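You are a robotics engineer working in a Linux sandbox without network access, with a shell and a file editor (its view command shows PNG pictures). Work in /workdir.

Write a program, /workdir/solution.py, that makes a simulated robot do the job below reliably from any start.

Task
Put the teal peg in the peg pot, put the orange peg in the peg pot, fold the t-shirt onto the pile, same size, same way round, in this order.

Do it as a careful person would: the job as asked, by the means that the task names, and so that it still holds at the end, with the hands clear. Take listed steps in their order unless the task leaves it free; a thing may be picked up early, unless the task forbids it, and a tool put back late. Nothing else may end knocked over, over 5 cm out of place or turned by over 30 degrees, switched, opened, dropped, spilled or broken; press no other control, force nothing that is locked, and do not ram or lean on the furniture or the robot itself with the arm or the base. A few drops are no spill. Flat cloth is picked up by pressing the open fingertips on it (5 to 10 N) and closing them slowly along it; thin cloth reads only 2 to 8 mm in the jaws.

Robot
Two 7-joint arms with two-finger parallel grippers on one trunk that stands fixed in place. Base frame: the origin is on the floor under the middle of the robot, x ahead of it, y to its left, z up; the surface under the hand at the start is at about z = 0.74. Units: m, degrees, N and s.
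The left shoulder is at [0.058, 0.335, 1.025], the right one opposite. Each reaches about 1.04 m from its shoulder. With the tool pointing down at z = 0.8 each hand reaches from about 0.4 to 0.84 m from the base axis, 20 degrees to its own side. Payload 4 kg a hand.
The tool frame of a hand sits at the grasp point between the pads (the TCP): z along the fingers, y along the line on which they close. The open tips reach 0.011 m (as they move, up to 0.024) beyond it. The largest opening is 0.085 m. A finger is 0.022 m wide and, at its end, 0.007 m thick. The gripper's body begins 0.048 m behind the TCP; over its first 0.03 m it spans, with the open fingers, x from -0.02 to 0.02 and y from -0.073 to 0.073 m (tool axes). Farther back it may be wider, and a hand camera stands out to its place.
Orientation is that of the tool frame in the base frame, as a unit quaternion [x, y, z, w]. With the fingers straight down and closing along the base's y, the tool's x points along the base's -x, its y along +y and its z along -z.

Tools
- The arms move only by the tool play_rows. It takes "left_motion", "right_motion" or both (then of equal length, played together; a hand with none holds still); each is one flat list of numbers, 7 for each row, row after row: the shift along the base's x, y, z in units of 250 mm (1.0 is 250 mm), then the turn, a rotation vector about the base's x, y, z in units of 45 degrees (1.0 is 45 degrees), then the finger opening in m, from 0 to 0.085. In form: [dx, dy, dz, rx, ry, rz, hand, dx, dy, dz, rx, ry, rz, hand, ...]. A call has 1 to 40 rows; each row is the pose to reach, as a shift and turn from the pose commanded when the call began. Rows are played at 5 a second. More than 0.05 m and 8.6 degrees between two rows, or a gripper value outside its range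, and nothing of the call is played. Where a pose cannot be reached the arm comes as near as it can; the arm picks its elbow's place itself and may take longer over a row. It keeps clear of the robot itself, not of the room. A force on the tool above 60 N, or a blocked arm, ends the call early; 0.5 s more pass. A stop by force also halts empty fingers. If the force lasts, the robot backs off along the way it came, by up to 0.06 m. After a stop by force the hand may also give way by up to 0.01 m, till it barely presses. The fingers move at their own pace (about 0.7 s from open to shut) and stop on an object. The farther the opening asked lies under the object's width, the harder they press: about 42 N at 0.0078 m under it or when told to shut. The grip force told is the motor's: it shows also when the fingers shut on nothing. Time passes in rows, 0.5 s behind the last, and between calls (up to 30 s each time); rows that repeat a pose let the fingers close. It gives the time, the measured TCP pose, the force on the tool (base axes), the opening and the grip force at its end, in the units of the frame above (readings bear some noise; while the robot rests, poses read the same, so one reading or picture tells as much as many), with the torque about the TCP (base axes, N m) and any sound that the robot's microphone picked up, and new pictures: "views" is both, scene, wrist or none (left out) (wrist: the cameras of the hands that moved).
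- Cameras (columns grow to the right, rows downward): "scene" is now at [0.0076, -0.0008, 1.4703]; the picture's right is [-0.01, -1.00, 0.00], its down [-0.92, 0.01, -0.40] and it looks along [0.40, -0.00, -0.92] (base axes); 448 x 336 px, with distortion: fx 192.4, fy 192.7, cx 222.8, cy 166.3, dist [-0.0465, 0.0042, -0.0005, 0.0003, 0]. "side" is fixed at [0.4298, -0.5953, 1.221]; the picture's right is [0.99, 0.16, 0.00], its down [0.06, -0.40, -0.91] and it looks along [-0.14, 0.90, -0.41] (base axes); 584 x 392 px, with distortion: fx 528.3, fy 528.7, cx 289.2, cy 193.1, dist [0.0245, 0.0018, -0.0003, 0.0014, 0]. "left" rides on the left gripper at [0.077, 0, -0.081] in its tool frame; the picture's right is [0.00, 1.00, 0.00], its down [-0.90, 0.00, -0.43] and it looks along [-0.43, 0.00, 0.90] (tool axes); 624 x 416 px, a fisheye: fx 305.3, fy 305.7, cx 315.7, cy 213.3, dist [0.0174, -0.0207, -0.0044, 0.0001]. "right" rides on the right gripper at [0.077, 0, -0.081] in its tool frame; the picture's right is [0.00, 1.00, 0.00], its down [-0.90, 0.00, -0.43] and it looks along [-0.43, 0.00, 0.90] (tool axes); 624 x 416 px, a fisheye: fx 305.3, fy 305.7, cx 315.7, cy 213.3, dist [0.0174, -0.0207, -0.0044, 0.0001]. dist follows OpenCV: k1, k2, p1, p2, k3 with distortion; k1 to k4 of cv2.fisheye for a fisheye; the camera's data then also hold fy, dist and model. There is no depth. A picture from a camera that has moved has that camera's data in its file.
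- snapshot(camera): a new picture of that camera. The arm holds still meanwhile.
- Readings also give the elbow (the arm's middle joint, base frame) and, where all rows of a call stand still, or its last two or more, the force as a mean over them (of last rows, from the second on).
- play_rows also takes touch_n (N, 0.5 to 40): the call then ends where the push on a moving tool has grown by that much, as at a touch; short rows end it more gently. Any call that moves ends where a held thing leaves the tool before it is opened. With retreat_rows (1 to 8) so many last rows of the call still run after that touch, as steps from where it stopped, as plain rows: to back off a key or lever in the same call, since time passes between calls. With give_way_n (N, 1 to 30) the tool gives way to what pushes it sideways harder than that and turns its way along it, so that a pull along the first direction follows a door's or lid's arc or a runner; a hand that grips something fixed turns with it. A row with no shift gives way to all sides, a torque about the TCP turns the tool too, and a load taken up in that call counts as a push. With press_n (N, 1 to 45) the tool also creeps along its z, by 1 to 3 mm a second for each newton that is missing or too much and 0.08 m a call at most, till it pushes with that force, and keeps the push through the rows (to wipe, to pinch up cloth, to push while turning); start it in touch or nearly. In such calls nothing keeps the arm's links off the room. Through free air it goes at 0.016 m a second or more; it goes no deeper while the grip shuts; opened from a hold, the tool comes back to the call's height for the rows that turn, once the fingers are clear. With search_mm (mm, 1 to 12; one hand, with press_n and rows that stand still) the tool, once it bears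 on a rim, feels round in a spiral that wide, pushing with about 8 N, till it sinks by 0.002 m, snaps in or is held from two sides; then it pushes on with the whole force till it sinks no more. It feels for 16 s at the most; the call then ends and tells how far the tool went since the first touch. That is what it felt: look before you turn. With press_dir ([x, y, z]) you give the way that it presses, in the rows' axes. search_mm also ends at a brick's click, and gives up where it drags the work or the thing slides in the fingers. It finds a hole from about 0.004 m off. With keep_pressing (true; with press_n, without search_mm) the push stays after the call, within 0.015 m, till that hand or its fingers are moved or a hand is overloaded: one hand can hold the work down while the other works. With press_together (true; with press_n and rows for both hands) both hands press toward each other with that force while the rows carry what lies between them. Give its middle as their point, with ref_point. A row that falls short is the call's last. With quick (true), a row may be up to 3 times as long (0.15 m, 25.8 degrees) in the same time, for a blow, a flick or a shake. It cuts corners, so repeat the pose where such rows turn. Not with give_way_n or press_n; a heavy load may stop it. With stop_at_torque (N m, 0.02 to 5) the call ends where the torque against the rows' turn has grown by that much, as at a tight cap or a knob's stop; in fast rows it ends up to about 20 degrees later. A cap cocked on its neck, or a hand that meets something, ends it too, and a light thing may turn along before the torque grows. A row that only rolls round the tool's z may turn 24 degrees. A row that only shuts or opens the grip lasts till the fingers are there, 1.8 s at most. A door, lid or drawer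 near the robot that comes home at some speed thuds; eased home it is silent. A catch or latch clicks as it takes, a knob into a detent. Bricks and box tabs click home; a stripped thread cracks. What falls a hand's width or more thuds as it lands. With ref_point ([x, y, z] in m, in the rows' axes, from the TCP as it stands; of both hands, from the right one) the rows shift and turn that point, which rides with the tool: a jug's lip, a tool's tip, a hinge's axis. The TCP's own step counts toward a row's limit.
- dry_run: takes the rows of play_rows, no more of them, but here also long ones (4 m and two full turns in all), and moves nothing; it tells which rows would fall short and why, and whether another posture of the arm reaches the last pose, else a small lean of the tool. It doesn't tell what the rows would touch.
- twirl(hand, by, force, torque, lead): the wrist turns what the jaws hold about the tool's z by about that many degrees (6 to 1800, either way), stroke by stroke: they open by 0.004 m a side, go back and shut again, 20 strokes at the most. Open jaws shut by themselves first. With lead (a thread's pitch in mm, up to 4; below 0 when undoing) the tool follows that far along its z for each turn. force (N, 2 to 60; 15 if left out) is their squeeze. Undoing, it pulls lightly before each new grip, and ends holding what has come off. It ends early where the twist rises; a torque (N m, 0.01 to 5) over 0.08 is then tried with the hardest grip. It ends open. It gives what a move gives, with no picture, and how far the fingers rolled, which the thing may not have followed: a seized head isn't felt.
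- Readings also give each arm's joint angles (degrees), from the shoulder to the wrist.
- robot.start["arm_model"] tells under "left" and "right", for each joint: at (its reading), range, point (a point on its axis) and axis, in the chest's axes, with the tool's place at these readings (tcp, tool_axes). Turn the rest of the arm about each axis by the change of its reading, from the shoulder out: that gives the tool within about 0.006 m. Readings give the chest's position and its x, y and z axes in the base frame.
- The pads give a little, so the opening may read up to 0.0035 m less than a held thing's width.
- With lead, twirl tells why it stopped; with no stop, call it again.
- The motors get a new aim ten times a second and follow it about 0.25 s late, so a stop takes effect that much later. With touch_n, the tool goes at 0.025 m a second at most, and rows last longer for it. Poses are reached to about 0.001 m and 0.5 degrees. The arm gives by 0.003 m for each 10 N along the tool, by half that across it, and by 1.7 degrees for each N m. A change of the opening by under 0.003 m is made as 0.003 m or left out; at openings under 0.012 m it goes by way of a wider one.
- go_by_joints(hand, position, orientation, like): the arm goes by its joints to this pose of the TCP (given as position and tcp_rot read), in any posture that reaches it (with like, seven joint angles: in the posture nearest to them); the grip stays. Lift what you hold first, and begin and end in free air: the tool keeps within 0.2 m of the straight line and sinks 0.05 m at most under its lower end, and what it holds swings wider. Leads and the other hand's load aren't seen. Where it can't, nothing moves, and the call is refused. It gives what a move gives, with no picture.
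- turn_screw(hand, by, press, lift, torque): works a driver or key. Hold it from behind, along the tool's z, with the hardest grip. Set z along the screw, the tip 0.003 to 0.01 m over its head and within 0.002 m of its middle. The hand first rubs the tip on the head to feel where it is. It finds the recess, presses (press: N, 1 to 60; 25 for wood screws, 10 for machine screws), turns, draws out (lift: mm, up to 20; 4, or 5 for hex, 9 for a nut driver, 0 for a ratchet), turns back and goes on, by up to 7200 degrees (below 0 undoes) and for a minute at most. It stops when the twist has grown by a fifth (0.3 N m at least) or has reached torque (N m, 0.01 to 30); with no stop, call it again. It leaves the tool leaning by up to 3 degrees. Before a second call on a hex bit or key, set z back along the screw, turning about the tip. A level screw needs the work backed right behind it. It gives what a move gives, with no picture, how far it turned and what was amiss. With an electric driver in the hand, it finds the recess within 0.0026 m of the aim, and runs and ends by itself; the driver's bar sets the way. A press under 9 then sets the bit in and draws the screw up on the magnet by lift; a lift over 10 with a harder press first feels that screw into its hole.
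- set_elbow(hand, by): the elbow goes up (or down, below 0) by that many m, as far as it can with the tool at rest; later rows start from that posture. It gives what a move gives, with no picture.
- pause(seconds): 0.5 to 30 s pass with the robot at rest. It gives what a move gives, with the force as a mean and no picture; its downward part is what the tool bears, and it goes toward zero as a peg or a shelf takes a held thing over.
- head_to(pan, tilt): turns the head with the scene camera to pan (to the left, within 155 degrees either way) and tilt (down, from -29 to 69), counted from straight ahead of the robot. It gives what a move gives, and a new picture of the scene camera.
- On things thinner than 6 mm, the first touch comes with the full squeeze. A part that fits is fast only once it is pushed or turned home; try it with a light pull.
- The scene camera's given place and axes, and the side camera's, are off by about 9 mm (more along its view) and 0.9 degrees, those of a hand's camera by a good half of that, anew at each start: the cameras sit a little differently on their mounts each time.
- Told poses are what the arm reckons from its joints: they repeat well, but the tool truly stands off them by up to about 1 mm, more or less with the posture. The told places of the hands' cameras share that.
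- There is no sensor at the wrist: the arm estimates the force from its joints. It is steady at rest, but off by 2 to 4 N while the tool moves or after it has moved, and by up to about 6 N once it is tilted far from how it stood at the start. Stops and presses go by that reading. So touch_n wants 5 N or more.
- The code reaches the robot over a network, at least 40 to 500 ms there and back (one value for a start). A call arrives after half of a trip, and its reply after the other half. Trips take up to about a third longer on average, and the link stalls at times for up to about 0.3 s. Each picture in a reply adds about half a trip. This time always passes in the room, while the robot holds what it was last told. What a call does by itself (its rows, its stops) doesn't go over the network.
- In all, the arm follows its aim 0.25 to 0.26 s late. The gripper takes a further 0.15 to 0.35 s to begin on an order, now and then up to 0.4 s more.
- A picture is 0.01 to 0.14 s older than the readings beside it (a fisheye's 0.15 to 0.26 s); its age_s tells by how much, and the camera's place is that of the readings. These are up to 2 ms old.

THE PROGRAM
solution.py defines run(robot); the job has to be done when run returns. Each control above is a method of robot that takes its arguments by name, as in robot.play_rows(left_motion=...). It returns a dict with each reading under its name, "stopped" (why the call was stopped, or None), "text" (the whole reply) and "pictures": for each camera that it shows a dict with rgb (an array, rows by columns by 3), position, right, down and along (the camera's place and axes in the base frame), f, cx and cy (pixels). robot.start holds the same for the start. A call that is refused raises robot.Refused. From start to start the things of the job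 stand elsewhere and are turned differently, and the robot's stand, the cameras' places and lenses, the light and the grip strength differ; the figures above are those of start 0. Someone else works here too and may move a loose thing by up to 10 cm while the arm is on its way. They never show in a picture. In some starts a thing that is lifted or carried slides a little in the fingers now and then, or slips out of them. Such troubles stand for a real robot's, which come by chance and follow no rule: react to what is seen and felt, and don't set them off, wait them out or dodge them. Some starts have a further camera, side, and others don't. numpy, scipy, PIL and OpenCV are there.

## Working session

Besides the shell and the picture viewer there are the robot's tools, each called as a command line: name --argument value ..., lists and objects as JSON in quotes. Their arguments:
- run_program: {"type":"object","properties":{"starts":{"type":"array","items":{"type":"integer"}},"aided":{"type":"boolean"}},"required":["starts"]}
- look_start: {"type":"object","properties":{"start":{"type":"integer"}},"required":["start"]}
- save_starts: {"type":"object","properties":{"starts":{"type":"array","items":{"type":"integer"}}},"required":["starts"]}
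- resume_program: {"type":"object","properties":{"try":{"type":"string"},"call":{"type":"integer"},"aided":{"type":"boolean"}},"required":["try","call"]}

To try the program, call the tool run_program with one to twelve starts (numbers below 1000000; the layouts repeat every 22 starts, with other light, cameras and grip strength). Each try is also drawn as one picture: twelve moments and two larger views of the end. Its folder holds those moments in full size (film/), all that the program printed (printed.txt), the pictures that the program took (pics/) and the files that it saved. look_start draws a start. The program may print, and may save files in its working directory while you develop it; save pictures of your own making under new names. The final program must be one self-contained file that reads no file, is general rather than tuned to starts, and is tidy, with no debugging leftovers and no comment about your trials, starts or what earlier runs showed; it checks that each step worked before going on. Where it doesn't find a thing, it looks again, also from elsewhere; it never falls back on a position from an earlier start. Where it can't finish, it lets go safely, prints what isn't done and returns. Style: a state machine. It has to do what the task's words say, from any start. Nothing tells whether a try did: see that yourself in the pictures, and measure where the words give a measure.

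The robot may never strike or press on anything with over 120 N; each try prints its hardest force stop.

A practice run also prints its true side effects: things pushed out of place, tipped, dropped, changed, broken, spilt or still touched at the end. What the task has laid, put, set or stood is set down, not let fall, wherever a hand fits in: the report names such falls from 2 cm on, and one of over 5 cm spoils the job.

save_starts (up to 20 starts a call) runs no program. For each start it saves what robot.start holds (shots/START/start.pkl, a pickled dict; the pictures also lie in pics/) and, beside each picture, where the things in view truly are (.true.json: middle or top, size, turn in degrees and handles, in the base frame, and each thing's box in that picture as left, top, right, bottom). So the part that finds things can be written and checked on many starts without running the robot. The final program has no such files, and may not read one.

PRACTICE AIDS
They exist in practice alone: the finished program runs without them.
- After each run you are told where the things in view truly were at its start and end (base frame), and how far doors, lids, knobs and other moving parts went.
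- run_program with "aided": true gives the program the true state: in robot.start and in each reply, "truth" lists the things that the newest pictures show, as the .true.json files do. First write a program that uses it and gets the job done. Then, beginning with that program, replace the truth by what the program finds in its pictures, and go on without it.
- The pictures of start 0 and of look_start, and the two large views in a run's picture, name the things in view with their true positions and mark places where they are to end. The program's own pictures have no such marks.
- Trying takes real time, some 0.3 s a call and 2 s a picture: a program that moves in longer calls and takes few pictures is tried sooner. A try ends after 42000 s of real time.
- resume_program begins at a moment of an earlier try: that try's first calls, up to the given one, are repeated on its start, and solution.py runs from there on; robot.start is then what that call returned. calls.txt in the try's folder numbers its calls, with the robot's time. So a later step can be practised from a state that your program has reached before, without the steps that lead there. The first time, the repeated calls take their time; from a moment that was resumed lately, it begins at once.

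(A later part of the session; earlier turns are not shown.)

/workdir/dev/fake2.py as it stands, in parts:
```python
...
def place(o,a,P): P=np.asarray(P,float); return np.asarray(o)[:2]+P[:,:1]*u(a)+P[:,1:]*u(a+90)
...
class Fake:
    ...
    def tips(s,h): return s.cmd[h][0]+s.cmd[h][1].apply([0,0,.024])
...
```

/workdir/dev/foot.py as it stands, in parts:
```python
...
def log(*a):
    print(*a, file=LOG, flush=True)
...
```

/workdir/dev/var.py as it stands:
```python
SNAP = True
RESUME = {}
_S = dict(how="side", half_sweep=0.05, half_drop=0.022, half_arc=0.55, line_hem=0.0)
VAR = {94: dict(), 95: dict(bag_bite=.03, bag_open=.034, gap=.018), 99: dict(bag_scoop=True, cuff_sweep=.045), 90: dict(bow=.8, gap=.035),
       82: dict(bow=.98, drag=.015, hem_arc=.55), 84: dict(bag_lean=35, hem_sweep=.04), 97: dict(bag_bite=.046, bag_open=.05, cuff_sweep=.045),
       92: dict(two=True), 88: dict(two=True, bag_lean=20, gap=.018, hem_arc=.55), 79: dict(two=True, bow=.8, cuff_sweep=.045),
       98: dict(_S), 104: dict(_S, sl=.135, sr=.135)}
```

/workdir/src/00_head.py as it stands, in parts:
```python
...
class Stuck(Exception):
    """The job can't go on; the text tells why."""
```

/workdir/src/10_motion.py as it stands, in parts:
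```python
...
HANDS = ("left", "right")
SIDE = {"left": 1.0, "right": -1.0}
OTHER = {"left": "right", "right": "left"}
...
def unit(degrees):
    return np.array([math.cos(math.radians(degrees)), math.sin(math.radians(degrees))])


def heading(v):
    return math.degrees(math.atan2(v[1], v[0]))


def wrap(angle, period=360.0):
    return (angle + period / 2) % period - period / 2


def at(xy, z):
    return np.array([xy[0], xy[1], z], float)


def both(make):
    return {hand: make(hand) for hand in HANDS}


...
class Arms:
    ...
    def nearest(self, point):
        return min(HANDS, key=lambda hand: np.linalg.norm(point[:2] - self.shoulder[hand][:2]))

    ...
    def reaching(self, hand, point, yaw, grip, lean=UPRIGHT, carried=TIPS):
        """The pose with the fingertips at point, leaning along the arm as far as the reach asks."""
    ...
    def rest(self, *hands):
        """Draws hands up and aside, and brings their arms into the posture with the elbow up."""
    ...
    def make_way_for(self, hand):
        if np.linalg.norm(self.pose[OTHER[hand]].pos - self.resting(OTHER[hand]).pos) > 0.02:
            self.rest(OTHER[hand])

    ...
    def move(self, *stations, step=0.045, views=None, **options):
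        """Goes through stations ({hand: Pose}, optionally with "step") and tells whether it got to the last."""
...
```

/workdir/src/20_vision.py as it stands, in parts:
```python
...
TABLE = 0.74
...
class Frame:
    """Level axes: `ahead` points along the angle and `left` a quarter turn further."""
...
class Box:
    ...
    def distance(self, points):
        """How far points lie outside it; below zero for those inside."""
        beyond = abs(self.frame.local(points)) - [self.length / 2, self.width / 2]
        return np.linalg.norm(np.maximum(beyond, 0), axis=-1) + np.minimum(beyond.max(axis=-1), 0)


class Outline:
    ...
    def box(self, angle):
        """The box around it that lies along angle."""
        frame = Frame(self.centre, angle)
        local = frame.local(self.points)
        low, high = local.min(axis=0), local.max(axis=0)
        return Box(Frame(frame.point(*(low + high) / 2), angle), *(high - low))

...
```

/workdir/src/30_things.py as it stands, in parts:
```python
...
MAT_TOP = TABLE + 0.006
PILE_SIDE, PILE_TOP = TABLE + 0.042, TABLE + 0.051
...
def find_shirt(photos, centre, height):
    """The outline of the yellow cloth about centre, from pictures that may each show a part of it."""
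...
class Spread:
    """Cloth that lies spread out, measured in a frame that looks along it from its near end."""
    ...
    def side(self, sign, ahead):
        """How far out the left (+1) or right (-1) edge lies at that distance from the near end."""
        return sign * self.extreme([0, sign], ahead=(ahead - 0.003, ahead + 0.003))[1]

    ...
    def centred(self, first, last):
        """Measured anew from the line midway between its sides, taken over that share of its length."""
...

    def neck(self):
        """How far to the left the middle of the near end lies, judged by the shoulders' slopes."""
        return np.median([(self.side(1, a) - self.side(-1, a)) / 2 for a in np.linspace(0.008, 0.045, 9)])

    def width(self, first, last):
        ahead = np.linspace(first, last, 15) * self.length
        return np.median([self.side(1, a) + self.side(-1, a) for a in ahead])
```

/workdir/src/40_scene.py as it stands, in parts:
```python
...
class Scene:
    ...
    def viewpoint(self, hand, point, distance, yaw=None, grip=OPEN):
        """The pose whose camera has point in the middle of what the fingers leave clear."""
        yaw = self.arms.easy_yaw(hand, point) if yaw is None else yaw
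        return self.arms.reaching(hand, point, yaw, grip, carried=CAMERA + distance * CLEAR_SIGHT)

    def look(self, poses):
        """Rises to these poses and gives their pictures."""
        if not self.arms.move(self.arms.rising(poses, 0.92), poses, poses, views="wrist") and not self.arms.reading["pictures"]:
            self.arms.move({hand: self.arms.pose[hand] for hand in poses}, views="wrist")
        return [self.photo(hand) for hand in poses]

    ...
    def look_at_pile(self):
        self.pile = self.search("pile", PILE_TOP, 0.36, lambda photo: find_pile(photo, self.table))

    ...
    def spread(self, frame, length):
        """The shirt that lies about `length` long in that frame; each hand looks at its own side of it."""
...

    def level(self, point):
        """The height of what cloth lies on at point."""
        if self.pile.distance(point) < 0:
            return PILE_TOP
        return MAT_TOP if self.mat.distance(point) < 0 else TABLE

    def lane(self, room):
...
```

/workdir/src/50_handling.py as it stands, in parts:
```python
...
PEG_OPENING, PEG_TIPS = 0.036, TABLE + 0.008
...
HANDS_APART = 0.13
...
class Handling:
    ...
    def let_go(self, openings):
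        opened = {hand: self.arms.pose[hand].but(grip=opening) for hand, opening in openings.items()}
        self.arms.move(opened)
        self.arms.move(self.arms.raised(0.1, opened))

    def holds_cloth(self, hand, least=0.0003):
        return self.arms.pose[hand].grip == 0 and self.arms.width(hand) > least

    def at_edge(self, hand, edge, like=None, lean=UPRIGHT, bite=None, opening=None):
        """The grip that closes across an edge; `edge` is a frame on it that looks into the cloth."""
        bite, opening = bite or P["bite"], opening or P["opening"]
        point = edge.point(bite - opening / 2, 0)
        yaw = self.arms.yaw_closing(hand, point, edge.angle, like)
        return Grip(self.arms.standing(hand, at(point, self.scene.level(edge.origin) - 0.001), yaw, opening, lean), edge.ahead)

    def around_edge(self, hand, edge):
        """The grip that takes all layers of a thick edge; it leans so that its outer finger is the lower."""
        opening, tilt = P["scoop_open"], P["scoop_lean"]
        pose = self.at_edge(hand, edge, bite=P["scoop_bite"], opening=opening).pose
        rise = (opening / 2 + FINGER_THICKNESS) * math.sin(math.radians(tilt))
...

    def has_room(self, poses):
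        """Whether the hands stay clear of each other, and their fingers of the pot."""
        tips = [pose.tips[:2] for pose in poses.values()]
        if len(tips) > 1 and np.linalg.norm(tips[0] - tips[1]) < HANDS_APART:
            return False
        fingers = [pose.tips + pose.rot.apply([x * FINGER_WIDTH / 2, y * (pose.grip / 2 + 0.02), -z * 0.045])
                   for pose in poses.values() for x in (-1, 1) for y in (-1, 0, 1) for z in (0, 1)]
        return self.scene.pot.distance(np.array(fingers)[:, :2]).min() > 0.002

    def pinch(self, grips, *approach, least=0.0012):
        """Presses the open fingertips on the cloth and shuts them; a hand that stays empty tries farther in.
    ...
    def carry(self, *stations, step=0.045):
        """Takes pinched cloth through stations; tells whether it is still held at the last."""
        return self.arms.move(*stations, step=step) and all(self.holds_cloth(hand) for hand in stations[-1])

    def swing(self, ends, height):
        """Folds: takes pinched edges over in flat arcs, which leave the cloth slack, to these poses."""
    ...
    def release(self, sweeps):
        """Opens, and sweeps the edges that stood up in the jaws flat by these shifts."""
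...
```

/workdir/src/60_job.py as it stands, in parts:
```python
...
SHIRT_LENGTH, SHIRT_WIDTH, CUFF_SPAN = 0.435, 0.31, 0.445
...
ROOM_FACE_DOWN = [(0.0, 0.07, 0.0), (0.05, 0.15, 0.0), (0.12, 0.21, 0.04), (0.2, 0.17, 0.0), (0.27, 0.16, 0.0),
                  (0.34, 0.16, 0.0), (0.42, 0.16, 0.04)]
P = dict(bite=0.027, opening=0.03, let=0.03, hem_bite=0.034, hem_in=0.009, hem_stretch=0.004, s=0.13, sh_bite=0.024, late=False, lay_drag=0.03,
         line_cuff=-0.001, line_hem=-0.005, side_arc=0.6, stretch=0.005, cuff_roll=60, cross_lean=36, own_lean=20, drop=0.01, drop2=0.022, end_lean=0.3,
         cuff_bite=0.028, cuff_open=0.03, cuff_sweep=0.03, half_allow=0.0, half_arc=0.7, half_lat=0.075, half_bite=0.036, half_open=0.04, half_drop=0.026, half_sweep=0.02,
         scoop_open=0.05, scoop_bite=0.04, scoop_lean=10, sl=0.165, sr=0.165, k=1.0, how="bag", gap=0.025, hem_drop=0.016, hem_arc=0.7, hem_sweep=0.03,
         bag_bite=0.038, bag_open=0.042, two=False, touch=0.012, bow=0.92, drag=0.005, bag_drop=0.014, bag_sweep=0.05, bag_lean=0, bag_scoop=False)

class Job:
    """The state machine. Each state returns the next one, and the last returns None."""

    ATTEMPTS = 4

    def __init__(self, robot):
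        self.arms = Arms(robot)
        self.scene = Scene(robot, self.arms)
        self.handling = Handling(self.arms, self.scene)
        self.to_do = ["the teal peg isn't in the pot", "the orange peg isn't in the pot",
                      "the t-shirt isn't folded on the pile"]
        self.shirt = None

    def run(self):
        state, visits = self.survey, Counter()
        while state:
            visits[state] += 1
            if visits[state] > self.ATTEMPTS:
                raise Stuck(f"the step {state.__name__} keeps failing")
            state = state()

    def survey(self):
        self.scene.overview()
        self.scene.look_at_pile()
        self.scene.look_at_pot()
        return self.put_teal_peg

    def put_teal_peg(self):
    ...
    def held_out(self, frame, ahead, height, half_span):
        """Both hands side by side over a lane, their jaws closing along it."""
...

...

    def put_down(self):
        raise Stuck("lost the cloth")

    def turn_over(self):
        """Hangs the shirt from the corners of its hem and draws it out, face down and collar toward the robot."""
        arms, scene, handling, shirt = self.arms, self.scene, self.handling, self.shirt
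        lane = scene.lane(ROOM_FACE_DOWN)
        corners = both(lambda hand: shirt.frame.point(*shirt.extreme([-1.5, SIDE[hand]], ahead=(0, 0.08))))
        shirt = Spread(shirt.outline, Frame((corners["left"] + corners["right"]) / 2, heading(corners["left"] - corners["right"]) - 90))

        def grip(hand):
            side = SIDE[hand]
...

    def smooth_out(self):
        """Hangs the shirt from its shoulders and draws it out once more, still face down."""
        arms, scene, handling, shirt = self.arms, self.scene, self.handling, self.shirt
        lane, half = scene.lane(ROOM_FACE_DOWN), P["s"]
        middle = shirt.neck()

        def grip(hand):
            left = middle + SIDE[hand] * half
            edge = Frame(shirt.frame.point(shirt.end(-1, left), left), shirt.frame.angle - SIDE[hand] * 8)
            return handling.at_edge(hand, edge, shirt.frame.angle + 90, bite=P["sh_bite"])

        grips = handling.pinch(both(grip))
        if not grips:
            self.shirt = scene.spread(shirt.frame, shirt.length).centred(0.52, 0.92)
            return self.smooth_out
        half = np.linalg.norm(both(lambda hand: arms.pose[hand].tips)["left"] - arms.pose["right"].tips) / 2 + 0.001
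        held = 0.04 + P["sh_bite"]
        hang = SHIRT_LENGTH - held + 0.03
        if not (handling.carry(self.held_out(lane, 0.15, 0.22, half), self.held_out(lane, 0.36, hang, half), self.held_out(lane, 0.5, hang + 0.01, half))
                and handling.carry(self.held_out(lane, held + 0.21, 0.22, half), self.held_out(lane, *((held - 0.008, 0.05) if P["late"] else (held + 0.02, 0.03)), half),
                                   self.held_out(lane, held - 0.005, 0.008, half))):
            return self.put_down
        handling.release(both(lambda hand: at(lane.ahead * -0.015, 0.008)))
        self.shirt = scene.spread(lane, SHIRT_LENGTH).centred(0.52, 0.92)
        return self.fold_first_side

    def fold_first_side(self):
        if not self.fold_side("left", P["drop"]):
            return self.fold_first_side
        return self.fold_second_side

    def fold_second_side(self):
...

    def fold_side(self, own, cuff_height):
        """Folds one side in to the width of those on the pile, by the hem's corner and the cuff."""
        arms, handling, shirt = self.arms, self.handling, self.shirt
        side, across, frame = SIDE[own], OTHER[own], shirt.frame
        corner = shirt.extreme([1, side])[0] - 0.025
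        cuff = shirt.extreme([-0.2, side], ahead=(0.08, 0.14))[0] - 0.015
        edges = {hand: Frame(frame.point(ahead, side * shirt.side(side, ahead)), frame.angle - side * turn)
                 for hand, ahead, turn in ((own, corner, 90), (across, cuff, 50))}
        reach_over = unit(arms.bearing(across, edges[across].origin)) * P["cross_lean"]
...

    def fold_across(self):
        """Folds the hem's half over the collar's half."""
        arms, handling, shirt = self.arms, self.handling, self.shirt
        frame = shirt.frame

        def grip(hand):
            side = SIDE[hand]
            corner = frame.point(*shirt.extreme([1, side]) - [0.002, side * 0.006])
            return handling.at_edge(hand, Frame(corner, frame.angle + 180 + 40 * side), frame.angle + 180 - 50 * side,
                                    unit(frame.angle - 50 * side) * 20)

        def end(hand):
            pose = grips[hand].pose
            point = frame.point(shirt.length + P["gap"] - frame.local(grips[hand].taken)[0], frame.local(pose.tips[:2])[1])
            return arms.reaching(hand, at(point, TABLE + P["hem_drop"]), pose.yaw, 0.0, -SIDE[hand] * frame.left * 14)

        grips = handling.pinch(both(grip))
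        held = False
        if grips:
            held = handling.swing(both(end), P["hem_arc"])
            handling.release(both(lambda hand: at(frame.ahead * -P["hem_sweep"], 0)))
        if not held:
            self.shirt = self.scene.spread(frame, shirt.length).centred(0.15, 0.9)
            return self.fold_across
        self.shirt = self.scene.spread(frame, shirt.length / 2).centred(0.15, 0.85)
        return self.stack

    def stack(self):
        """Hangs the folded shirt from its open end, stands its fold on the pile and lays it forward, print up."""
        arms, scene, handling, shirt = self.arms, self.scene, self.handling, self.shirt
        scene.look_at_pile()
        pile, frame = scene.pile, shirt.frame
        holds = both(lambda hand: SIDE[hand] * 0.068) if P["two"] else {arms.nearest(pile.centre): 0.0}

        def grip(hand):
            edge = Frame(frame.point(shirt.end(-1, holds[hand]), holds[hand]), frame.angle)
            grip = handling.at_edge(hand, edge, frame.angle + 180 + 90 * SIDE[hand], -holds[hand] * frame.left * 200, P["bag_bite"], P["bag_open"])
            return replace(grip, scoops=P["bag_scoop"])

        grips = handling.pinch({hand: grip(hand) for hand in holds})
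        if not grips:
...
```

```bash
cd /workdir && cp -r src old/src_013 && python - <<'E'
import re
p='src/30_things.py'; s=open(p).read()
a=s.index('    def neck(self):'); b=s.index('    def width(self, first, last):')
s=s[:a]+'''    def neck(self):
        """How far to the left the collar lies, by the two corners with which it stands out from the near end."""
        lefts = np.arange(-0.11, 0.11, 0.002)
        ends = [self.end(-1, left) for left in lefts]

        def standing_out(middle):
            corners = []
            for sign in (1, -1):
                inside, *corner, outside = np.interp(middle + sign * np.array([0.022, 0.041, 0.045, 0.049, 0.066]), lefts, ends)
                corners.append((inside + outside) / 2 - min(corner))
            return (min(corners) + np.mean(corners)) / 2

        middle = max(np.arange(-0.04, 0.04, 0.001), key=standing_out)
        return middle if standing_out(middle) > 0.004 else 0.0

    def shoulder(self, sign, distance):
        """The frame that looks into the cloth from the left (+1) or right (-1) shoulder, that far from the neck."""
        neck = np.array([self.end(-1, self.neck()), self.neck()])
        spokes = self.local - neck
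        spoke = spokes[(abs(np.linalg.norm(spokes, axis=1) - distance) + (sign * spokes[:, 1] < 0)).argmin()]
        return Frame(self.frame.point(*neck + spoke), self.frame.angle + heading(spoke) - sign * 83)

    def through_neck(self):
        """Measured anew from the line that runs from the collar through the middle of the body."""
        neck, belly = self.frame.point(0, self.neck()), self.frame.point(0.8 * self.length, 0)
        return Spread(self.outline, Frame(neck, self.frame.angle + wrap(heading(belly - neck) - self.frame.angle)))

    def edge(self, sign, through, skew=0):
        """The frame that looks in from the left (+1) or right (-1) edge, along a line through a point."""
        turned = Spread(self.outline, Frame(through, self.frame.angle + skew))
        ahead = turned.frame.local(through)[0]
        return Frame(turned.frame.point(ahead, sign * turned.side(sign, ahead)), turned.frame.angle - 90 * sign)

'''+s[b:]
open(p,'w').write(s)

p='src/50_handling.py'; s=open(p).read()
s=s.replace('''        tips = [pose.tips[:2] for pose in poses.values()]
        if len(tips) > 1 and np.linalg.norm(tips[0] - tips[1]) < HANDS_APART:
            return False
''','''        bodies = [pose.tips - np.outer([0.08, 0.2, 0.33], pose.fingers) for pose in poses.values()]
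        if len(bodies) > 1 and np.linalg.norm(bodies[0][:, None] - bodies[1], axis=-1).min() < HANDS_APART:
            return False
''')
s=s.replace('''    def holds_cloth(self, hand, least=0.0003):''','''    def put_down(self):
        """Lowers whatever the hands still hold till it lies, and lets go of it."""
        arms = self.arms
        shut = [hand for hand in HANDS if arms.pose[hand].grip == 0]
        if shut:
            low = {hand: arms.reaching(hand, at(arms.pose[hand].tips, self.scene.level(arms.pose[hand].tips[:2]) + 0.01),
                                       arms.pose[hand].yaw, 0.0) for hand in shut}
            arms.move(low, touch_n=10)
            self.let_go({hand: PEG_OPENING for hand in shut})

    def holds_cloth(self, hand, least=0.0003):''')
open(p,'w').write(s)

p='src/40_scene.py'; s=open(p).read()
s=s.replace('''        if self.pile.distance(point) < 0:
            return PILE_TOP
        return MAT_TOP if self.mat.distance(point) < 0 else TABLE
''','''        return next((top for box, top in ((self.pile, PILE_TOP), (self.mat, MAT_TOP)) if box and box.distance(point) < 0), TABLE)
''')
s=s.replace('''    def level(self, point):''','''    def on_pile(self):
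        """The folded shirt, seen from above the pile and measured along it."""
        hand = self.arms.nearest(self.pile.centre)
        self.arms.make_way_for(hand)
        photos = self.look({hand: self.viewpoint(hand, at(self.pile.centre, PILE_TOP), 0.38)})
        outline = find_shirt(photos, self.pile.centre, PILE_TOP + 0.012)
        return outline and Spread(outline, self.pile.frame)

    def level(self, point):''')
open(p,'w').write(s)

p='src/60_job.py'; s=open(p).read()
a=s.index('P = dict('); b=s.index('class Job:')
s=s[:a]+'''P = dict(bite=0.027, opening=0.03, let=0.03, hem_bite=0.034, hem_in=0.009, hem_stretch=0.004, sh_bite=0.024, sh_sweep=0.015, lay_drag=0.03,
         line_cuff=-0.001, line_hem=0.0, side_arc=0.6, stretch=0.005, cuff_roll=60, cross_lean=36, own_lean=20, drop=0.01, drop2=0.022, end_lean=0.3,
         cuff_bite=0.028, cuff_open=0.03, cuff_sweep=0.03, half_allow=0.015, half_arc=0.55, half_lat=0.075, half_bite=0.036, half_open=0.04, half_drop=0.022, half_sweep=0.05,
         scoop_open=0.05, scoop_bite=0.04, scoop_lean=10, s=0.13, k=1.0, skew=40, least_skew=0, drag_h=0.03, carry_lean=35, set_h=0.010, out_sweep=0.06, least=0.005, taut=0.0)


'''+s[b:]
a=s.index('    def smooth_out(self):'); b=s.index('    def fold_side(self, own')
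s=s[:a]+'''    def smooth_out(self):
        """Hangs the shirt from its shoulders and draws it out once more, still face down."""
        scene, handling, shirt = self.scene, self.handling, self.shirt
        lane, half = scene.lane(ROOM_FACE_DOWN), 0.13
        if not handling.pinch(both(lambda hand: handling.at_edge(hand, shirt.shoulder(SIDE[hand], 0.134), shirt.frame.angle + 90, bite=P["sh_bite"]))):
            self.shirt = scene.spread(shirt.frame, shirt.length).centred(0.52, 0.92)
            return self.smooth_out
        held = 0.04 + P["sh_bite"]
        hang = SHIRT_LENGTH - held + 0.03
        if not (handling.carry(self.held_out(lane, 0.15, 0.22, half), self.held_out(lane, 0.36, hang, half), self.held_out(lane, 0.5, hang + 0.01, half))
                and handling.carry(self.held_out(lane, held + 0.21, 0.22, half), self.held_out(lane, held + 0.02, 0.03, half),
                                   self.held_out(lane, held - 0.005, 0.008, half))):
            return self.put_down
        handling.release(both(lambda hand: at(lane.ahead * -P["sh_sweep"], 0.008)))
        shirt = scene.spread(lane, SHIRT_LENGTH).centred(0.52, 0.92)
        self.shirt = shirt.through_neck()
        flat = shirt.length > 0.405 and shirt.width(0.52, 0.92) > 0.3 and abs(shirt.neck()) < 0.025
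        return self.fold_first_side if flat or self.visits[self.smooth_out] > 2 else self.smooth_out

    def fold_first_side(self):
        if not self.fold_side("left", P["drop"]):
            return self.fold_first_side
        return self.fold_second_side

    def fold_second_side(self):
        if not self.fold_side("right", P["drop2"]):
            return self.fold_second_side
        self.shirt = self.shirt.centred(0.15, 0.9)
        return self.fold_across

'''+s[b:]
a=s.index('    def fold_across(self):')
s=s[:a]+'''    def fold_across(self):
        """Folds the collar's half over the hem's half, to the length of those on the pile."""
        arms, handling, shirt = self.arms, self.handling, self.shirt
        frame, length = shirt.frame, self.scene.pile.length

        def grip(hand):
            left = SIDE[hand] * P["half_lat"]
            return handling.at_edge(hand, Frame(frame.point(shirt.end(-1, left), left), frame.angle), frame.angle + 90,
                                    -SIDE[hand] * frame.left * 12, P["half_bite"], P["half_open"])

        def end(hand):
            ahead, left = frame.local(grips[hand].taken)
            point = at(frame.point(2 * length - ahead + P["half_allow"], left), TABLE + P["half_drop"])
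            return arms.reaching(hand, point, grips[hand].pose.yaw, 0.0, grips[hand].pose.lean)

        grips = handling.pinch(both(grip))
        held = False
        if grips:
            held = handling.swing(both(end), P["half_arc"])
            handling.release(both(lambda hand: at(frame.ahead * P["half_sweep"], 0)))
        if not held:
            self.shirt = self.scene.spread(frame, shirt.length).centred(0.15, 0.9)
            return self.fold_across
        self.shirt = self.scene.spread(Frame(frame.point(length, 0), frame.angle), length).centred(0.15, 0.8)
        return self.stack

    def stack(self):
        """Takes the folded shirt by both its sides and carries it, level, onto the pile."""
        arms, scene, handling, shirt = self.arms, self.scene, self.handling, self.shirt
        scene.look_at_pile()
        transfers = [Transfer(arms, handling, shirt, scene.pile, skew) for skew in range(-P["skew"], P["skew"] + 1, 10) if abs(skew) >= P["least_skew"]]
        transfer = min(transfers, key=lambda transfer: transfer.shortfall + 0.0005 * abs(transfer.skew) - 1e-5 * transfer.skew)
        log("    SHORT", transfer.skew, transfer.shortfall, transfer.behind, [(t.skew, round(t.shortfall, 3)) for t in transfers])
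        if not handling.pinch(transfer.grips, least=P["least"]):
            self.shirt = scene.spread(shirt.frame, shirt.length).centred(0.15, 0.8)
            return self.stack
        transfer.held = dict(arms.pose)
        down = transfer.descent(transfer.shortfall, transfer.behind)
        if not (handling.carry(*transfer.flight(), down[0], step=0.035) and handling.carry(*down[1:], step=0.02)):
            return self.put_down
        sweeps = both(lambda hand: at(transfer.outward(hand) * P["out_sweep"], 0))
        if transfer.shortfall > 0.008:
            handling.release({transfer.behind: sweeps.pop(transfer.behind)})
            handling.carry(*transfer.pull(), step=0.02)
        handling.release(sweeps)
        return self.inspect

    def inspect(self):
        arms, scene = self.arms, self.scene
        shirt = scene.on_pile()
        local = scene.pile.frame.local(shirt.outline.points)
        print("on pile", local.min(axis=0).round(3), local.max(axis=0).round(3), round(scene.pile.length, 3), round(scene.pile.width, 3), round(shirt.outline.area, 4))
        self.to_do.clear()
        arms.rest(*HANDS)
        return None


def run(robot):
    job = Job(robot)
    try:
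        job.run()
    except Stuck as reason:
        job.give_up(reason)
'''
s=s.replace('''        self.shirt = None

    def run(self):
        state, visits = self.survey, Counter()
        while state:
            visits[state] += 1
            if visits[state] > self.ATTEMPTS:
                raise Stuck(f"the step {state.__name__} keeps failing")
            state = state()
''','''        self.shirt = None
        self.visits = Counter()

    def run(self):
        state = self.survey
        while state:
            self.visits[state] += 1
            if self.visits[state] > self.ATTEMPTS:
                raise Stuck(f"the step {state.__name__} keeps failing")
            state = state()

    def give_up(self, reason):
        print(f"Giving up, as {reason}:", "; ".join(self.to_do))
        self.handling.put_down()
        self.arms.rest(*HANDS)
''')
open(p,'w').write(s)
E
cat > src/55_transfer.py <<'E'


class Transfer:
    """A way to carry the folded shirt onto the pile between both hands.

    The hands hold it on a line through its middle, which is turned from straight across
    by `skew` degrees. Where the hand `behind` can't reach far enough, the shirt is set down
    short by `shortfall` along that line, and the other hand pulls it the rest of the way.
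    """

    def __init__(self, arms, handling, shirt, pile, skew):
        self.arms, self.shirt, self.skew = arms, shirt, skew
        self.goal = Frame(pile.frame.point(-shirt.length / 2, 0), pile.frame.angle)
        middle = P["s"] - abs(skew) / 40 * (P["s"] - 0.105)
        self.droop = 0.75 * max(middle, shirt.length - middle) + 0.02 + 0.0006 * abs(skew)
        self.lead = P["k"] * (0.105 - middle)
        self.behind = max(HANDS, key=lambda hand: np.linalg.norm(
            pile.frame.point(0, SIDE[hand] * pile.width / 2) - arms.shoulder[hand][:2]))
        self.shortfall = math.inf
        try:
            self.grips = both(lambda hand: handling.around_edge(hand, shirt.edge(SIDE[hand], shirt.frame.point(middle, 0), skew)))
        except Stuck:
            return
        self.held = {hand: grip.shut(grip.pose) for hand, grip in self.grips.items()}
        self.shortfall = next((short for short in np.arange(0, 0.15, 0.004) if self.within_reach(short + 0.004)), math.inf)

    def within_reach(self, short):
        try:
            return all(np.linalg.norm(pose.lean) < 72 for pose in self.descent(short, self.behind)[-1].values())
        except Stuck:
            return False

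    def outward(self, hand, place=None):
        return SIDE[hand] * unit((place or self.goal).angle + 90 + self.skew)

    def short_of_goal(self, short):
        return Frame(self.goal.origin + short * self.outward(self.behind), self.goal.angle)

    def holding(self, place, ahead, height, hands=HANDS):
        """The poses that have the shirt in that frame, so far ahead and so high over the pile's top."""
        def pose(hand):
            frame, held, outward = self.shirt.frame, self.held[hand], self.outward(hand, place)
            point = at(place.point(*frame.local(held.tips[:2]) + [ahead, 0]) + outward * P["taut"], PILE_TOP + height)
            return self.arms.reaching(hand, point, held.yaw + place.angle - frame.angle, 0.0, -outward * P["carry_lean"])
        return {hand: pose(hand) for hand in hands}

    def flight(self):
        start, end = self.shirt.frame, self.short_of_goal(self.shortfall)
        return [self.holding(Frame(start.origin + (end.origin - start.origin) * t, start.angle + (end.angle - start.angle) * t),
                             self.lead * t, self.droop) for t in (0, 0.25, 0.5, 0.75)]

    def descent(self, short, behind):
        """The fold's end droops and touches first, so it trails while the shirt comes down."""
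        return [self.holding(self.short_of_goal(short), self.lead * share, height) for share, height in
                ((1, self.droop), (0.55, 0.6 * self.droop), (0.15, 0.27 * self.droop), (0, P["set_h"]))]

    def pull(self):
        hands = [OTHER[self.behind]]
        return [self.holding(self.short_of_goal(self.shortfall * share), 0, height, hands)
                for share, height in ((0.8, P["drag_h"]), (0.2, P["drag_h"]), (0, P["set_h"]))]
E
sed -n 140,175p dev/fake2.py; sed -i 's/^SNAP = True/SNAP = True/' dev/var.py; python dev/fake2.py "range(22)" "{}" 2>&1 | cut -c1-330
```

```text
        try: G['run'](R)
        except Exception: print(traceback.format_exc()[-700:])
    LIM={'arms':.04,'lim':12,'-j3':-80,'table':.004,'pot':.006,'pile':.006,'-err':-.003,'unwind':2}
    bad=[f"{t}:{k}={v:.3g}{R.info[t,k] if k!='unwind' else ''}" for t,d in R.stat.items() for k,v in d.items() if v<LIM[k] and k!='unwind' and not(t=='survey' and k in('unwind','-j3'))]
    return f"{n} stage {R.stage} t {R.t:.0f} awake {R.awake:.0f} calls {R.calls} pics {R.npics} {' '.join(bad)} | {o.getvalue().strip()[-600:] if 'on pile' not in o.getvalue() else 'ok '+o.getvalue().split('on pile')[0].strip().replace('array','')}"
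if __name__=='__main__':
    from multiprocessing import Pool
    patch=eval(sys.argv[2]) if len(sys.argv)>2 else {}
    with Pool(2) as p:
        for l in p.starmap(one,[(n,patch) for n in eval(sys.argv[1])]): print(l)
0 stage 7 t 250 awake 74 calls 98 pics 24 spread_by_cuffs:-j3=-101(c33 [0.29 0.14 1.11] [ 0.29 -0.28  1.11]) turn_over:-j3=-94.7(c41 [0.28 0.09 1.2 ] [ 0.28 -0.21  1.2 ]) stack:arms=0.0237(c94 [0.66 0.01 0.78] [ 0.66 -0.13  0.78]) | .py", line 140, in one
    try: G['run'](R)
         ~~~~~~~~^^^
  File "/workdir/src/60_job.py", line 255, in run
    job.run()
    ~~~~~~~^^
  File "/workdir/src/60_job.py", line 36, in run
    state = state()
  File "/workdir/dev/fake2.py", line 135, in g
    def g(self): R.tag=name; return f(self)
                                    ~^^^^^^
  File "/workdir/src/60_job.py", line 229, in stack
    self.shirt = scene.spread(shirt.frame, shirt.length).centred(0.15, 0.8)
                 ^^^^^^^^^^^^^^^^^^^^^^^^^^^^^^^^^^^^^^^^^^^^^^^
AttributeError: 'NoneType' object has no attribute 'centred'
1 stage 7 t 252 awake 75 calls 98 pics 24 stack:arms=0.0237(c94 [ 0.67 -0.01  0.78] [ 0.67 -0.15  0.78]) | .py", line 140, in one
    try: G['run'](R)
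         ~~~~~~~~^^^
  File "/workdir/src/60_job.py", line 255, in run
    job.run()
    ~~~~~~~^^
  File "/workdir/src/60_job.py", line 36, in run
    state = state()
  File "/workdir/dev/fake2.py", line 135, in g
    def g(self): R.tag=name; return f(self)
                                    ~^^^^^^
  File "/workdir/src/60_job.py", line 229, in stack
    self.shirt = scene.spread(shirt.frame, shirt.length).centred(0.15, 0.8)
                 ^^^^^^^^^^^^^^^^^^^^^^^^^^^^^^^^^^^^^^^^^^^^^^^
AttributeError: 'NoneType' object has no attribute 'centred'
2 stage 7 t 252 awake 74 calls 98 pics 24 stack:arms=0.0222(c94 [ 0.66 -0.02  0.78] [ 0.66 -0.16  0.78]) | .py", line 140, in one
    try: G['run'](R)
         ~~~~~~~~^^^
  File "/workdir/src/60_job.py", line 255, in run
    job.run()
    ~~~~~~~^^
  File "/workdir/src/60_job.py", line 36, in run
    state = state()
  File "/workdir/dev/fake2.py", line 135, in g
    def g(self): R.tag=name; return f(self)
                                    ~^^^^^^
  File "/workdir/src/60_job.py", line 229, in stack
    self.shirt = scene.spread(shirt.frame, shirt.length).centred(0.15, 0.8)
                 ^^^^^^^^^^^^^^^^^^^^^^^^^^^^^^^^^^^^^^^^^^^^^^^
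AttributeError: 'NoneType' object has no attribute 'centred'
3 stage 7 t 260 awake 74 calls 100 pics 24 turn_over:lim=11.6(c41 [ 30  29 -70  55  32 105   3] [ -8 -15   4  90   1  98 -75]) fold_first_side:-j3=-83.1(c64 [ 0.71 -0.18  0.92] [ 0.42 -0.33  0.92]) fold_second_side:arms=0.0304(c74 [ 0.43 -0.37  0.83] [ 0.71 -0.34  0.79]) stack:arms=0.0251(c96 [ 0.65 -0.15  0.78] [ 0.66 -0.29  0.
    try: G['run'](R)
         ~~~~~~~~^^^
  File "/workdir/src/60_job.py", line 255, in run
    job.run()
    ~~~~~~~^^
  File "/workdir/src/60_job.py", line 36, in run
    state = state()
  File "/workdir/dev/fake2.py", line 135, in g
    def g(self): R.tag=name; return f(self)
                                    ~^^^^^^
  File "/workdir/src/60_job.py", line 229, in stack
    self.shirt = scene.spread(shirt.frame, shirt.length).centred(0.15, 0.8)
                 ^^^^^^^^^^^^^^^^^^^^^^^^^^^^^^^^^^^^^^^^^^^^^^^
AttributeError: 'NoneType' object has no attribute 'centred'
4 stage 7 t 254 awake 74 calls 98 pics 24 stack:arms=0.0223(c94 [ 0.67 -0.05  0.78] [ 0.67 -0.19  0.78]) | .py", line 140, in one
    try: G['run'](R)
         ~~~~~~~~^^^
  File "/workdir/src/60_job.py", line 255, in run
    job.run()
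    ~~~~~~~^^
  File "/workdir/src/60_job.py", line 36, in run
    state = state()
  File "/workdir/dev/fake2.py", line 135, in g
    def g(self): R.tag=name; return f(self)
                                    ~^^^^^^
  File "/workdir/src/60_job.py", line 229, in stack
    self.shirt = scene.spread(shirt.frame, shirt.length).centred(0.15, 0.8)
                 ^^^^^^^^^^^^^^^^^^^^^^^^^^^^^^^^^^^^^^^^^^^^^^^
AttributeError: 'NoneType' object has no attribute 'centred'
5 stage 7 t 251 awake 74 calls 97 pics 24 put_teal_peg:pot=0.00461(c14 [0.55 0.27 0.77] [ 0.35 -0.52  1.06]) spread_by_cuffs:-j3=-105(c32 [0.29 0.16 1.11] [ 0.3  -0.26  1.11]) turn_over:-j3=-130(c42 [0.76 0.11 0.77] [ 0.76 -0.19  0.77]) smooth_out:-j3=-145(c46 [0.36 0.08 0.76] [ 0.36 -0.17  0.76]) stack:arms=0.0237(c93 [0.67 0.0
    try: G['run'](R)
         ~~~~~~~~^^^
  File "/workdir/src/60_job.py", line 255, in run
    job.run()
    ~~~~~~~^^
  File "/workdir/src/60_job.py", line 36, in run
    state = state()
  File "/workdir/dev/fake2.py", line 135, in g
    def g(self): R.tag=name; return f(self)
                                    ~^^^^^^
  File "/workdir/src/60_job.py", line 229, in stack
    self.shirt = scene.spread(shirt.frame, shirt.length).centred(0.15, 0.8)
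                 ^^^^^^^^^^^^^^^^^^^^^^^^^^^^^^^^^^^^^^^^^^^^^^^
AttributeError: 'NoneType' object has no attribute 'centred'
6 stage 7 t 257 awake 74 calls 100 pics 24 put_orange_peg:lim=5.1(c20 [  39   32  -12  139   45   25 -170] [-33   6   0  98   0  76   1]) stack:arms=0.0246(c96 [0.64 0.05 0.78] [ 0.67 -0.08  0.78]) | .py", line 140, in one
    try: G['run'](R)
         ~~~~~~~~^^^
  File "/workdir/src/60_job.py", line 255, in run
    job.run()
    ~~~~~~~^^
  File "/workdir/src/60_job.py", line 36, in run
    state = state()
  File "/workdir/dev/fake2.py", line 135, in g
    def g(self): R.tag=name; return f(self)
                                    ~^^^^^^
  File "/workdir/src/60_job.py", line 229, in stack
    self.shirt = scene.spread(shirt.frame, shirt.length).centred(0.15, 0.8)
                 ^^^^^^^^^^^^^^^^^^^^^^^^^^^^^^^^^^^^^^^^^^^^^^^
AttributeError: 'NoneType' object has no attribute 'centred'
7 stage 7 t 254 awake 74 calls 99 pics 24 stack:arms=0.0276(c95 [ 0.65 -0.07  0.78] [ 0.67 -0.21  0.78]) | .py", line 140, in one
    try: G['run'](R)
         ~~~~~~~~^^^
  File "/workdir/src/60_job.py", line 255, in run
    job.run()
    ~~~~~~~^^
  File "/workdir/src/60_job.py", line 36, in run
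    state = state()
  File "/workdir/dev/fake2.py", line 135, in g
    def g(self): R.tag=name; return f(self)
                                    ~^^^^^^
  File "/workdir/src/60_job.py", line 229, in stack
    self.shirt = scene.spread(shirt.frame, shirt.length).centred(0.15, 0.8)
                 ^^^^^^^^^^^^^^^^^^^^^^^^^^^^^^^^^^^^^^^^^^^^^^^
AttributeError: 'NoneType' object has no attribute 'centred'
8 stage 7 t 253 awake 74 calls 98 pics 24 stack:arms=0.0222(c94 [ 0.67 -0.02  0.78] [ 0.67 -0.16  0.78]) | .py", line 140, in one
    try: G['run'](R)
         ~~~~~~~~^^^
  File "/workdir/src/60_job.py", line 255, in run
    job.run()
    ~~~~~~~^^
  File "/workdir/src/60_job.py", line 36, in run
    state = state()
  File "/workdir/dev/fake2.py", line 135, in g
    def g(self): R.tag=name; return f(self)
                                    ~^^^^^^
  File "/workdir/src/60_job.py", line 229, in stack
    self.shirt = scene.spread(shirt.frame, shirt.length).centred(0.15, 0.8)
                 ^^^^^^^^^^^^^^^^^^^^^^^^^^^^^^^^^^^^^^^^^^^^^^^
AttributeError: 'NoneType' object has no attribute 'centred'
9 stage 7 t 256 awake 74 calls 98 pics 24 stack:arms=0.0304(c94 [ 0.71 -0.1   0.78] [ 0.74 -0.24  0.78]) | .py", line 140, in one
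    try: G['run'](R)
         ~~~~~~~~^^^
  File "/workdir/src/60_job.py", line 255, in run
    job.run()
    ~~~~~~~^^
  File "/workdir/src/60_job.py", line 36, in run
    state = state()
  File "/workdir/dev/fake2.py", line 135, in g
    def g(self): R.tag=name; return f(self)
                                    ~^^^^^^
  File "/workdir/src/60_job.py", line 229, in stack
    self.shirt = scene.spread(shirt.frame, shirt.length).centred(0.15, 0.8)
                 ^^^^^^^^^^^^^^^^^^^^^^^^^^^^^^^^^^^^^^^^^^^^^^^
AttributeError: 'NoneType' object has no attribute 'centred'
10 stage 7 t 255 awake 75 calls 98 pics 24 stack:arms=0.0235(c94 [ 0.72 -0.04  0.78] [ 0.72 -0.18  0.78]) | .py", line 140, in one
    try: G['run'](R)
         ~~~~~~~~^^^
  File "/workdir/src/60_job.py", line 255, in run
    job.run()
    ~~~~~~~^^
  File "/workdir/src/60_job.py", line 36, in run
    state = state()
  File "/workdir/dev/fake2.py", line 135, in g
    def g(self): R.tag=name; return f(self)
                                    ~^^^^^^
  File "/workdir/src/60_job.py", line 229, in stack
    self.shirt = scene.spread(shirt.frame, shirt.length).centred(0.15, 0.8)
                 ^^^^^^^^^^^^^^^^^^^^^^^^^^^^^^^^^^^^^^^^^^^^^^^
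AttributeError: 'NoneType' object has no attribute 'centred'
11 stage 7 t 259 awake 74 calls 99 pics 24  | .py", line 140, in one
    try: G['run'](R)
         ~~~~~~~~^^^
  File "/workdir/src/60_job.py", line 255, in run
    job.run()
    ~~~~~~~^^
  File "/workdir/src/60_job.py", line 36, in run
    state = state()
  File "/workdir/dev/fake2.py", line 135, in g
    def g(self): R.tag=name; return f(self)
                                    ~^^^^^^
  File "/workdir/src/60_job.py", line 229, in stack
    self.shirt = scene.spread(shirt.frame, shirt.length).centred(0.15, 0.8)
                 ^^^^^^^^^^^^^^^^^^^^^^^^^^^^^^^^^^^^^^^^^^^^^^^
AttributeError: 'NoneType' object has no attribute 'centred'
12 stage 7 t 265 awake 75 calls 98 pics 24 stack:-err=-0.0253(c87 [ 0.7  -0.03  0.76] [ 0.82 -0.18  0.76]) stack:lim=4.51(c97 [  23   51   -2   36    2   79 -114] [  25   69  113   33 -100  112  -81]) stack:-j3=-113(c97 [0.72 0.05 1.01] [ 0.74 -0.22  1.02]) | .py", line 140, in one
    try: G['run'](R)
         ~~~~~~~~^^^
  File "/workdir/src/60_job.py", line 255, in run
    job.run()
    ~~~~~~~^^
  File "/workdir/src/60_job.py", line 36, in run
    state = state()
  File "/workdir/dev/fake2.py", line 135, in g
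    def g(self): R.tag=name; return f(self)
                                    ~^^^^^^
  File "/workdir/src/60_job.py", line 229, in stack
    self.shirt = scene.spread(shirt.frame, shirt.length).centred(0.15, 0.8)
                 ^^^^^^^^^^^^^^^^^^^^^^^^^^^^^^^^^^^^^^^^^^^^^^^
AttributeError: 'NoneType' object has no attribute 'centred'
13 stage 7 t 253 awake 75 calls 97 pics 24 stack:arms=0.024(c93 [ 0.7  -0.05  0.78] [ 0.69 -0.19  0.78]) | .py", line 140, in one
    try: G['run'](R)
         ~~~~~~~~^^^
  File "/workdir/src/60_job.py", line 255, in run
    job.run()
    ~~~~~~~^^
  File "/workdir/src/60_job.py", line 36, in run
    state = state()
  File "/workdir/dev/fake2.py", line 135, in g
    def g(self): R.tag=name; return f(self)
                                    ~^^^^^^
  File "/workdir/src/60_job.py", line 229, in stack
    self.shirt = scene.spread(shirt.frame, shirt.length).centred(0.15, 0.8)
                 ^^^^^^^^^^^^^^^^^^^^^^^^^^^^^^^^^^^^^^^^^^^^^^^
AttributeError: 'NoneType' object has no attribute 'centred'
14 stage 0 t 61 awake 0 calls 29 pics 9  | Giving up, as the right hand can't reach [0.82 0.35 0.74]: the teal peg isn't in the pot; the orange peg isn't in the pot; the t-shirt isn't folded on the pile
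15 stage 7 t 258 awake 74 calls 99 pics 24 stack:arms=0.0265(c95 [ 0.69 -0.1   0.78] [ 0.71 -0.24  0.78]) | .py", line 140, in one
    try: G['run'](R)
         ~~~~~~~~^^^
  File "/workdir/src/60_job.py", line 255, in run
    job.run()
    ~~~~~~~^^
  File "/workdir/src/60_job.py", line 36, in run
    state = state()
  File "/workdir/dev/fake2.py", line 135, in g
    def g(self): R.tag=name; return f(self)
                                    ~^^^^^^
  File "/workdir/src/60_job.py", line 229, in stack
    self.shirt = scene.spread(shirt.frame, shirt.length).centred(0.15, 0.8)
                 ^^^^^^^^^^^^^^^^^^^^^^^^^^^^^^^^^^^^^^^^^^^^^^^
AttributeError: 'NoneType' object has no attribute 'centred'
16 stage 7 t 252 awake 74 calls 97 pics 24 stack:arms=0.025(c93 [ 0.69 -0.08  0.78] [ 0.69 -0.22  0.78]) | .py", line 140, in one
    try: G['run'](R)
         ~~~~~~~~^^^
  File "/workdir/src/60_job.py", line 255, in run
    job.run()
    ~~~~~~~^^
  File "/workdir/src/60_job.py", line 36, in run
    state = state()
  File "/workdir/dev/fake2.py", line 135, in g
    def g(self): R.tag=name; return f(self)
                                    ~^^^^^^
  File "/workdir/src/60_job.py", line 229, in stack
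    self.shirt = scene.spread(shirt.frame, shirt.length).centred(0.15, 0.8)
                 ^^^^^^^^^^^^^^^^^^^^^^^^^^^^^^^^^^^^^^^^^^^^^^^
AttributeError: 'NoneType' object has no attribute 'centred'
17 stage 7 t 259 awake 74 calls 98 pics 24 stack:arms=0.0262(c94 [ 0.73 -0.08  0.78] [ 0.74 -0.22  0.78]) | .py", line 140, in one
    try: G['run'](R)
         ~~~~~~~~^^^
  File "/workdir/src/60_job.py", line 255, in run
    job.run()
    ~~~~~~~^^
  File "/workdir/src/60_job.py", line 36, in run
    state = state()
  File "/workdir/dev/fake2.py", line 135, in g
    def g(self): R.tag=name; return f(self)
                                    ~^^^^^^
  File "/workdir/src/60_job.py", line 229, in stack
    self.shirt = scene.spread(shirt.frame, shirt.length).centred(0.15, 0.8)
                 ^^^^^^^^^^^^^^^^^^^^^^^^^^^^^^^^^^^^^^^^^^^^^^^
AttributeError: 'NoneType' object has no attribute 'centred'
18 stage 7 t 259 awake 75 calls 99 pics 24 spread_by_cuffs:-j3=-82.3(c33 [0.3  0.02 1.11] [ 0.3  -0.4   1.11]) turn_over:lim=9.92(c41 [ 12  34 -82  60  38 107  13] [  9  -2   6  83   0  99 -94]) turn_over:-j3=-84.6(c41 [ 0.29 -0.01  1.2 ] [ 0.29 -0.31  1.2 ]) smooth_out:-j3=-86.3(c51 [ 0.36 -0.03  0.92] [ 0.36 -0.29  0.92]) stac
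    try: G['run'](R)
         ~~~~~~~~^^^
  File "/workdir/src/60_job.py", line 255, in run
    job.run()
    ~~~~~~~^^
  File "/workdir/src/60_job.py", line 36, in run
    state = state()
  File "/workdir/dev/fake2.py", line 135, in g
    def g(self): R.tag=name; return f(self)
                                    ~^^^^^^
  File "/workdir/src/60_job.py", line 229, in stack
    self.shirt = scene.spread(shirt.frame, shirt.length).centred(0.15, 0.8)
                 ^^^^^^^^^^^^^^^^^^^^^^^^^^^^^^^^^^^^^^^^^^^^^^^
AttributeError: 'NoneType' object has no attribute 'centred'
19 stage 7 t 253 awake 75 calls 98 pics 24 stack:arms=0.0222(c94 [ 0.67 -0.02  0.78] [ 0.67 -0.16  0.78]) | .py", line 140, in one
    try: G['run'](R)
         ~~~~~~~~^^^
  File "/workdir/src/60_job.py", line 255, in run
    job.run()
    ~~~~~~~^^
  File "/workdir/src/60_job.py", line 36, in run
    state = state()
  File "/workdir/dev/fake2.py", line 135, in g
    def g(self): R.tag=name; return f(self)
                                    ~^^^^^^
  File "/workdir/src/60_job.py", line 229, in stack
    self.shirt = scene.spread(shirt.frame, shirt.length).centred(0.15, 0.8)
                 ^^^^^^^^^^^^^^^^^^^^^^^^^^^^^^^^^^^^^^^^^^^^^^^
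AttributeError: 'NoneType' object has no attribute 'centred'
20 stage 7 t 253 awake 75 calls 97 pics 24 stack:-err=-0.00345(c87 [ 0.69 -0.03  0.77] [ 0.77 -0.17  0.77]) | .py", line 140, in one
    try: G['run'](R)
         ~~~~~~~~^^^
  File "/workdir/src/60_job.py", line 255, in run
    job.run()
    ~~~~~~~^^
  File "/workdir/src/60_job.py", line 36, in run
    state = state()
  File "/workdir/dev/fake2.py", line 135, in g
    def g(self): R.tag=name; return f(self)
                                    ~^^^^^^
  File "/workdir/src/60_job.py", line 229, in stack
    self.shirt = scene.spread(shirt.frame, shirt.length).centred(0.15, 0.8)
                 ^^^^^^^^^^^^^^^^^^^^^^^^^^^^^^^^^^^^^^^^^^^^^^^
AttributeError: 'NoneType' object has no attribute 'centred'
21 stage 0 t 74 awake 0 calls 33 pics 12  | Giving up, as the step spread_by_cuffs keeps failing: the teal peg isn't in the pot; the orange peg isn't in the pot; the t-shirt isn't folded on the pile
```

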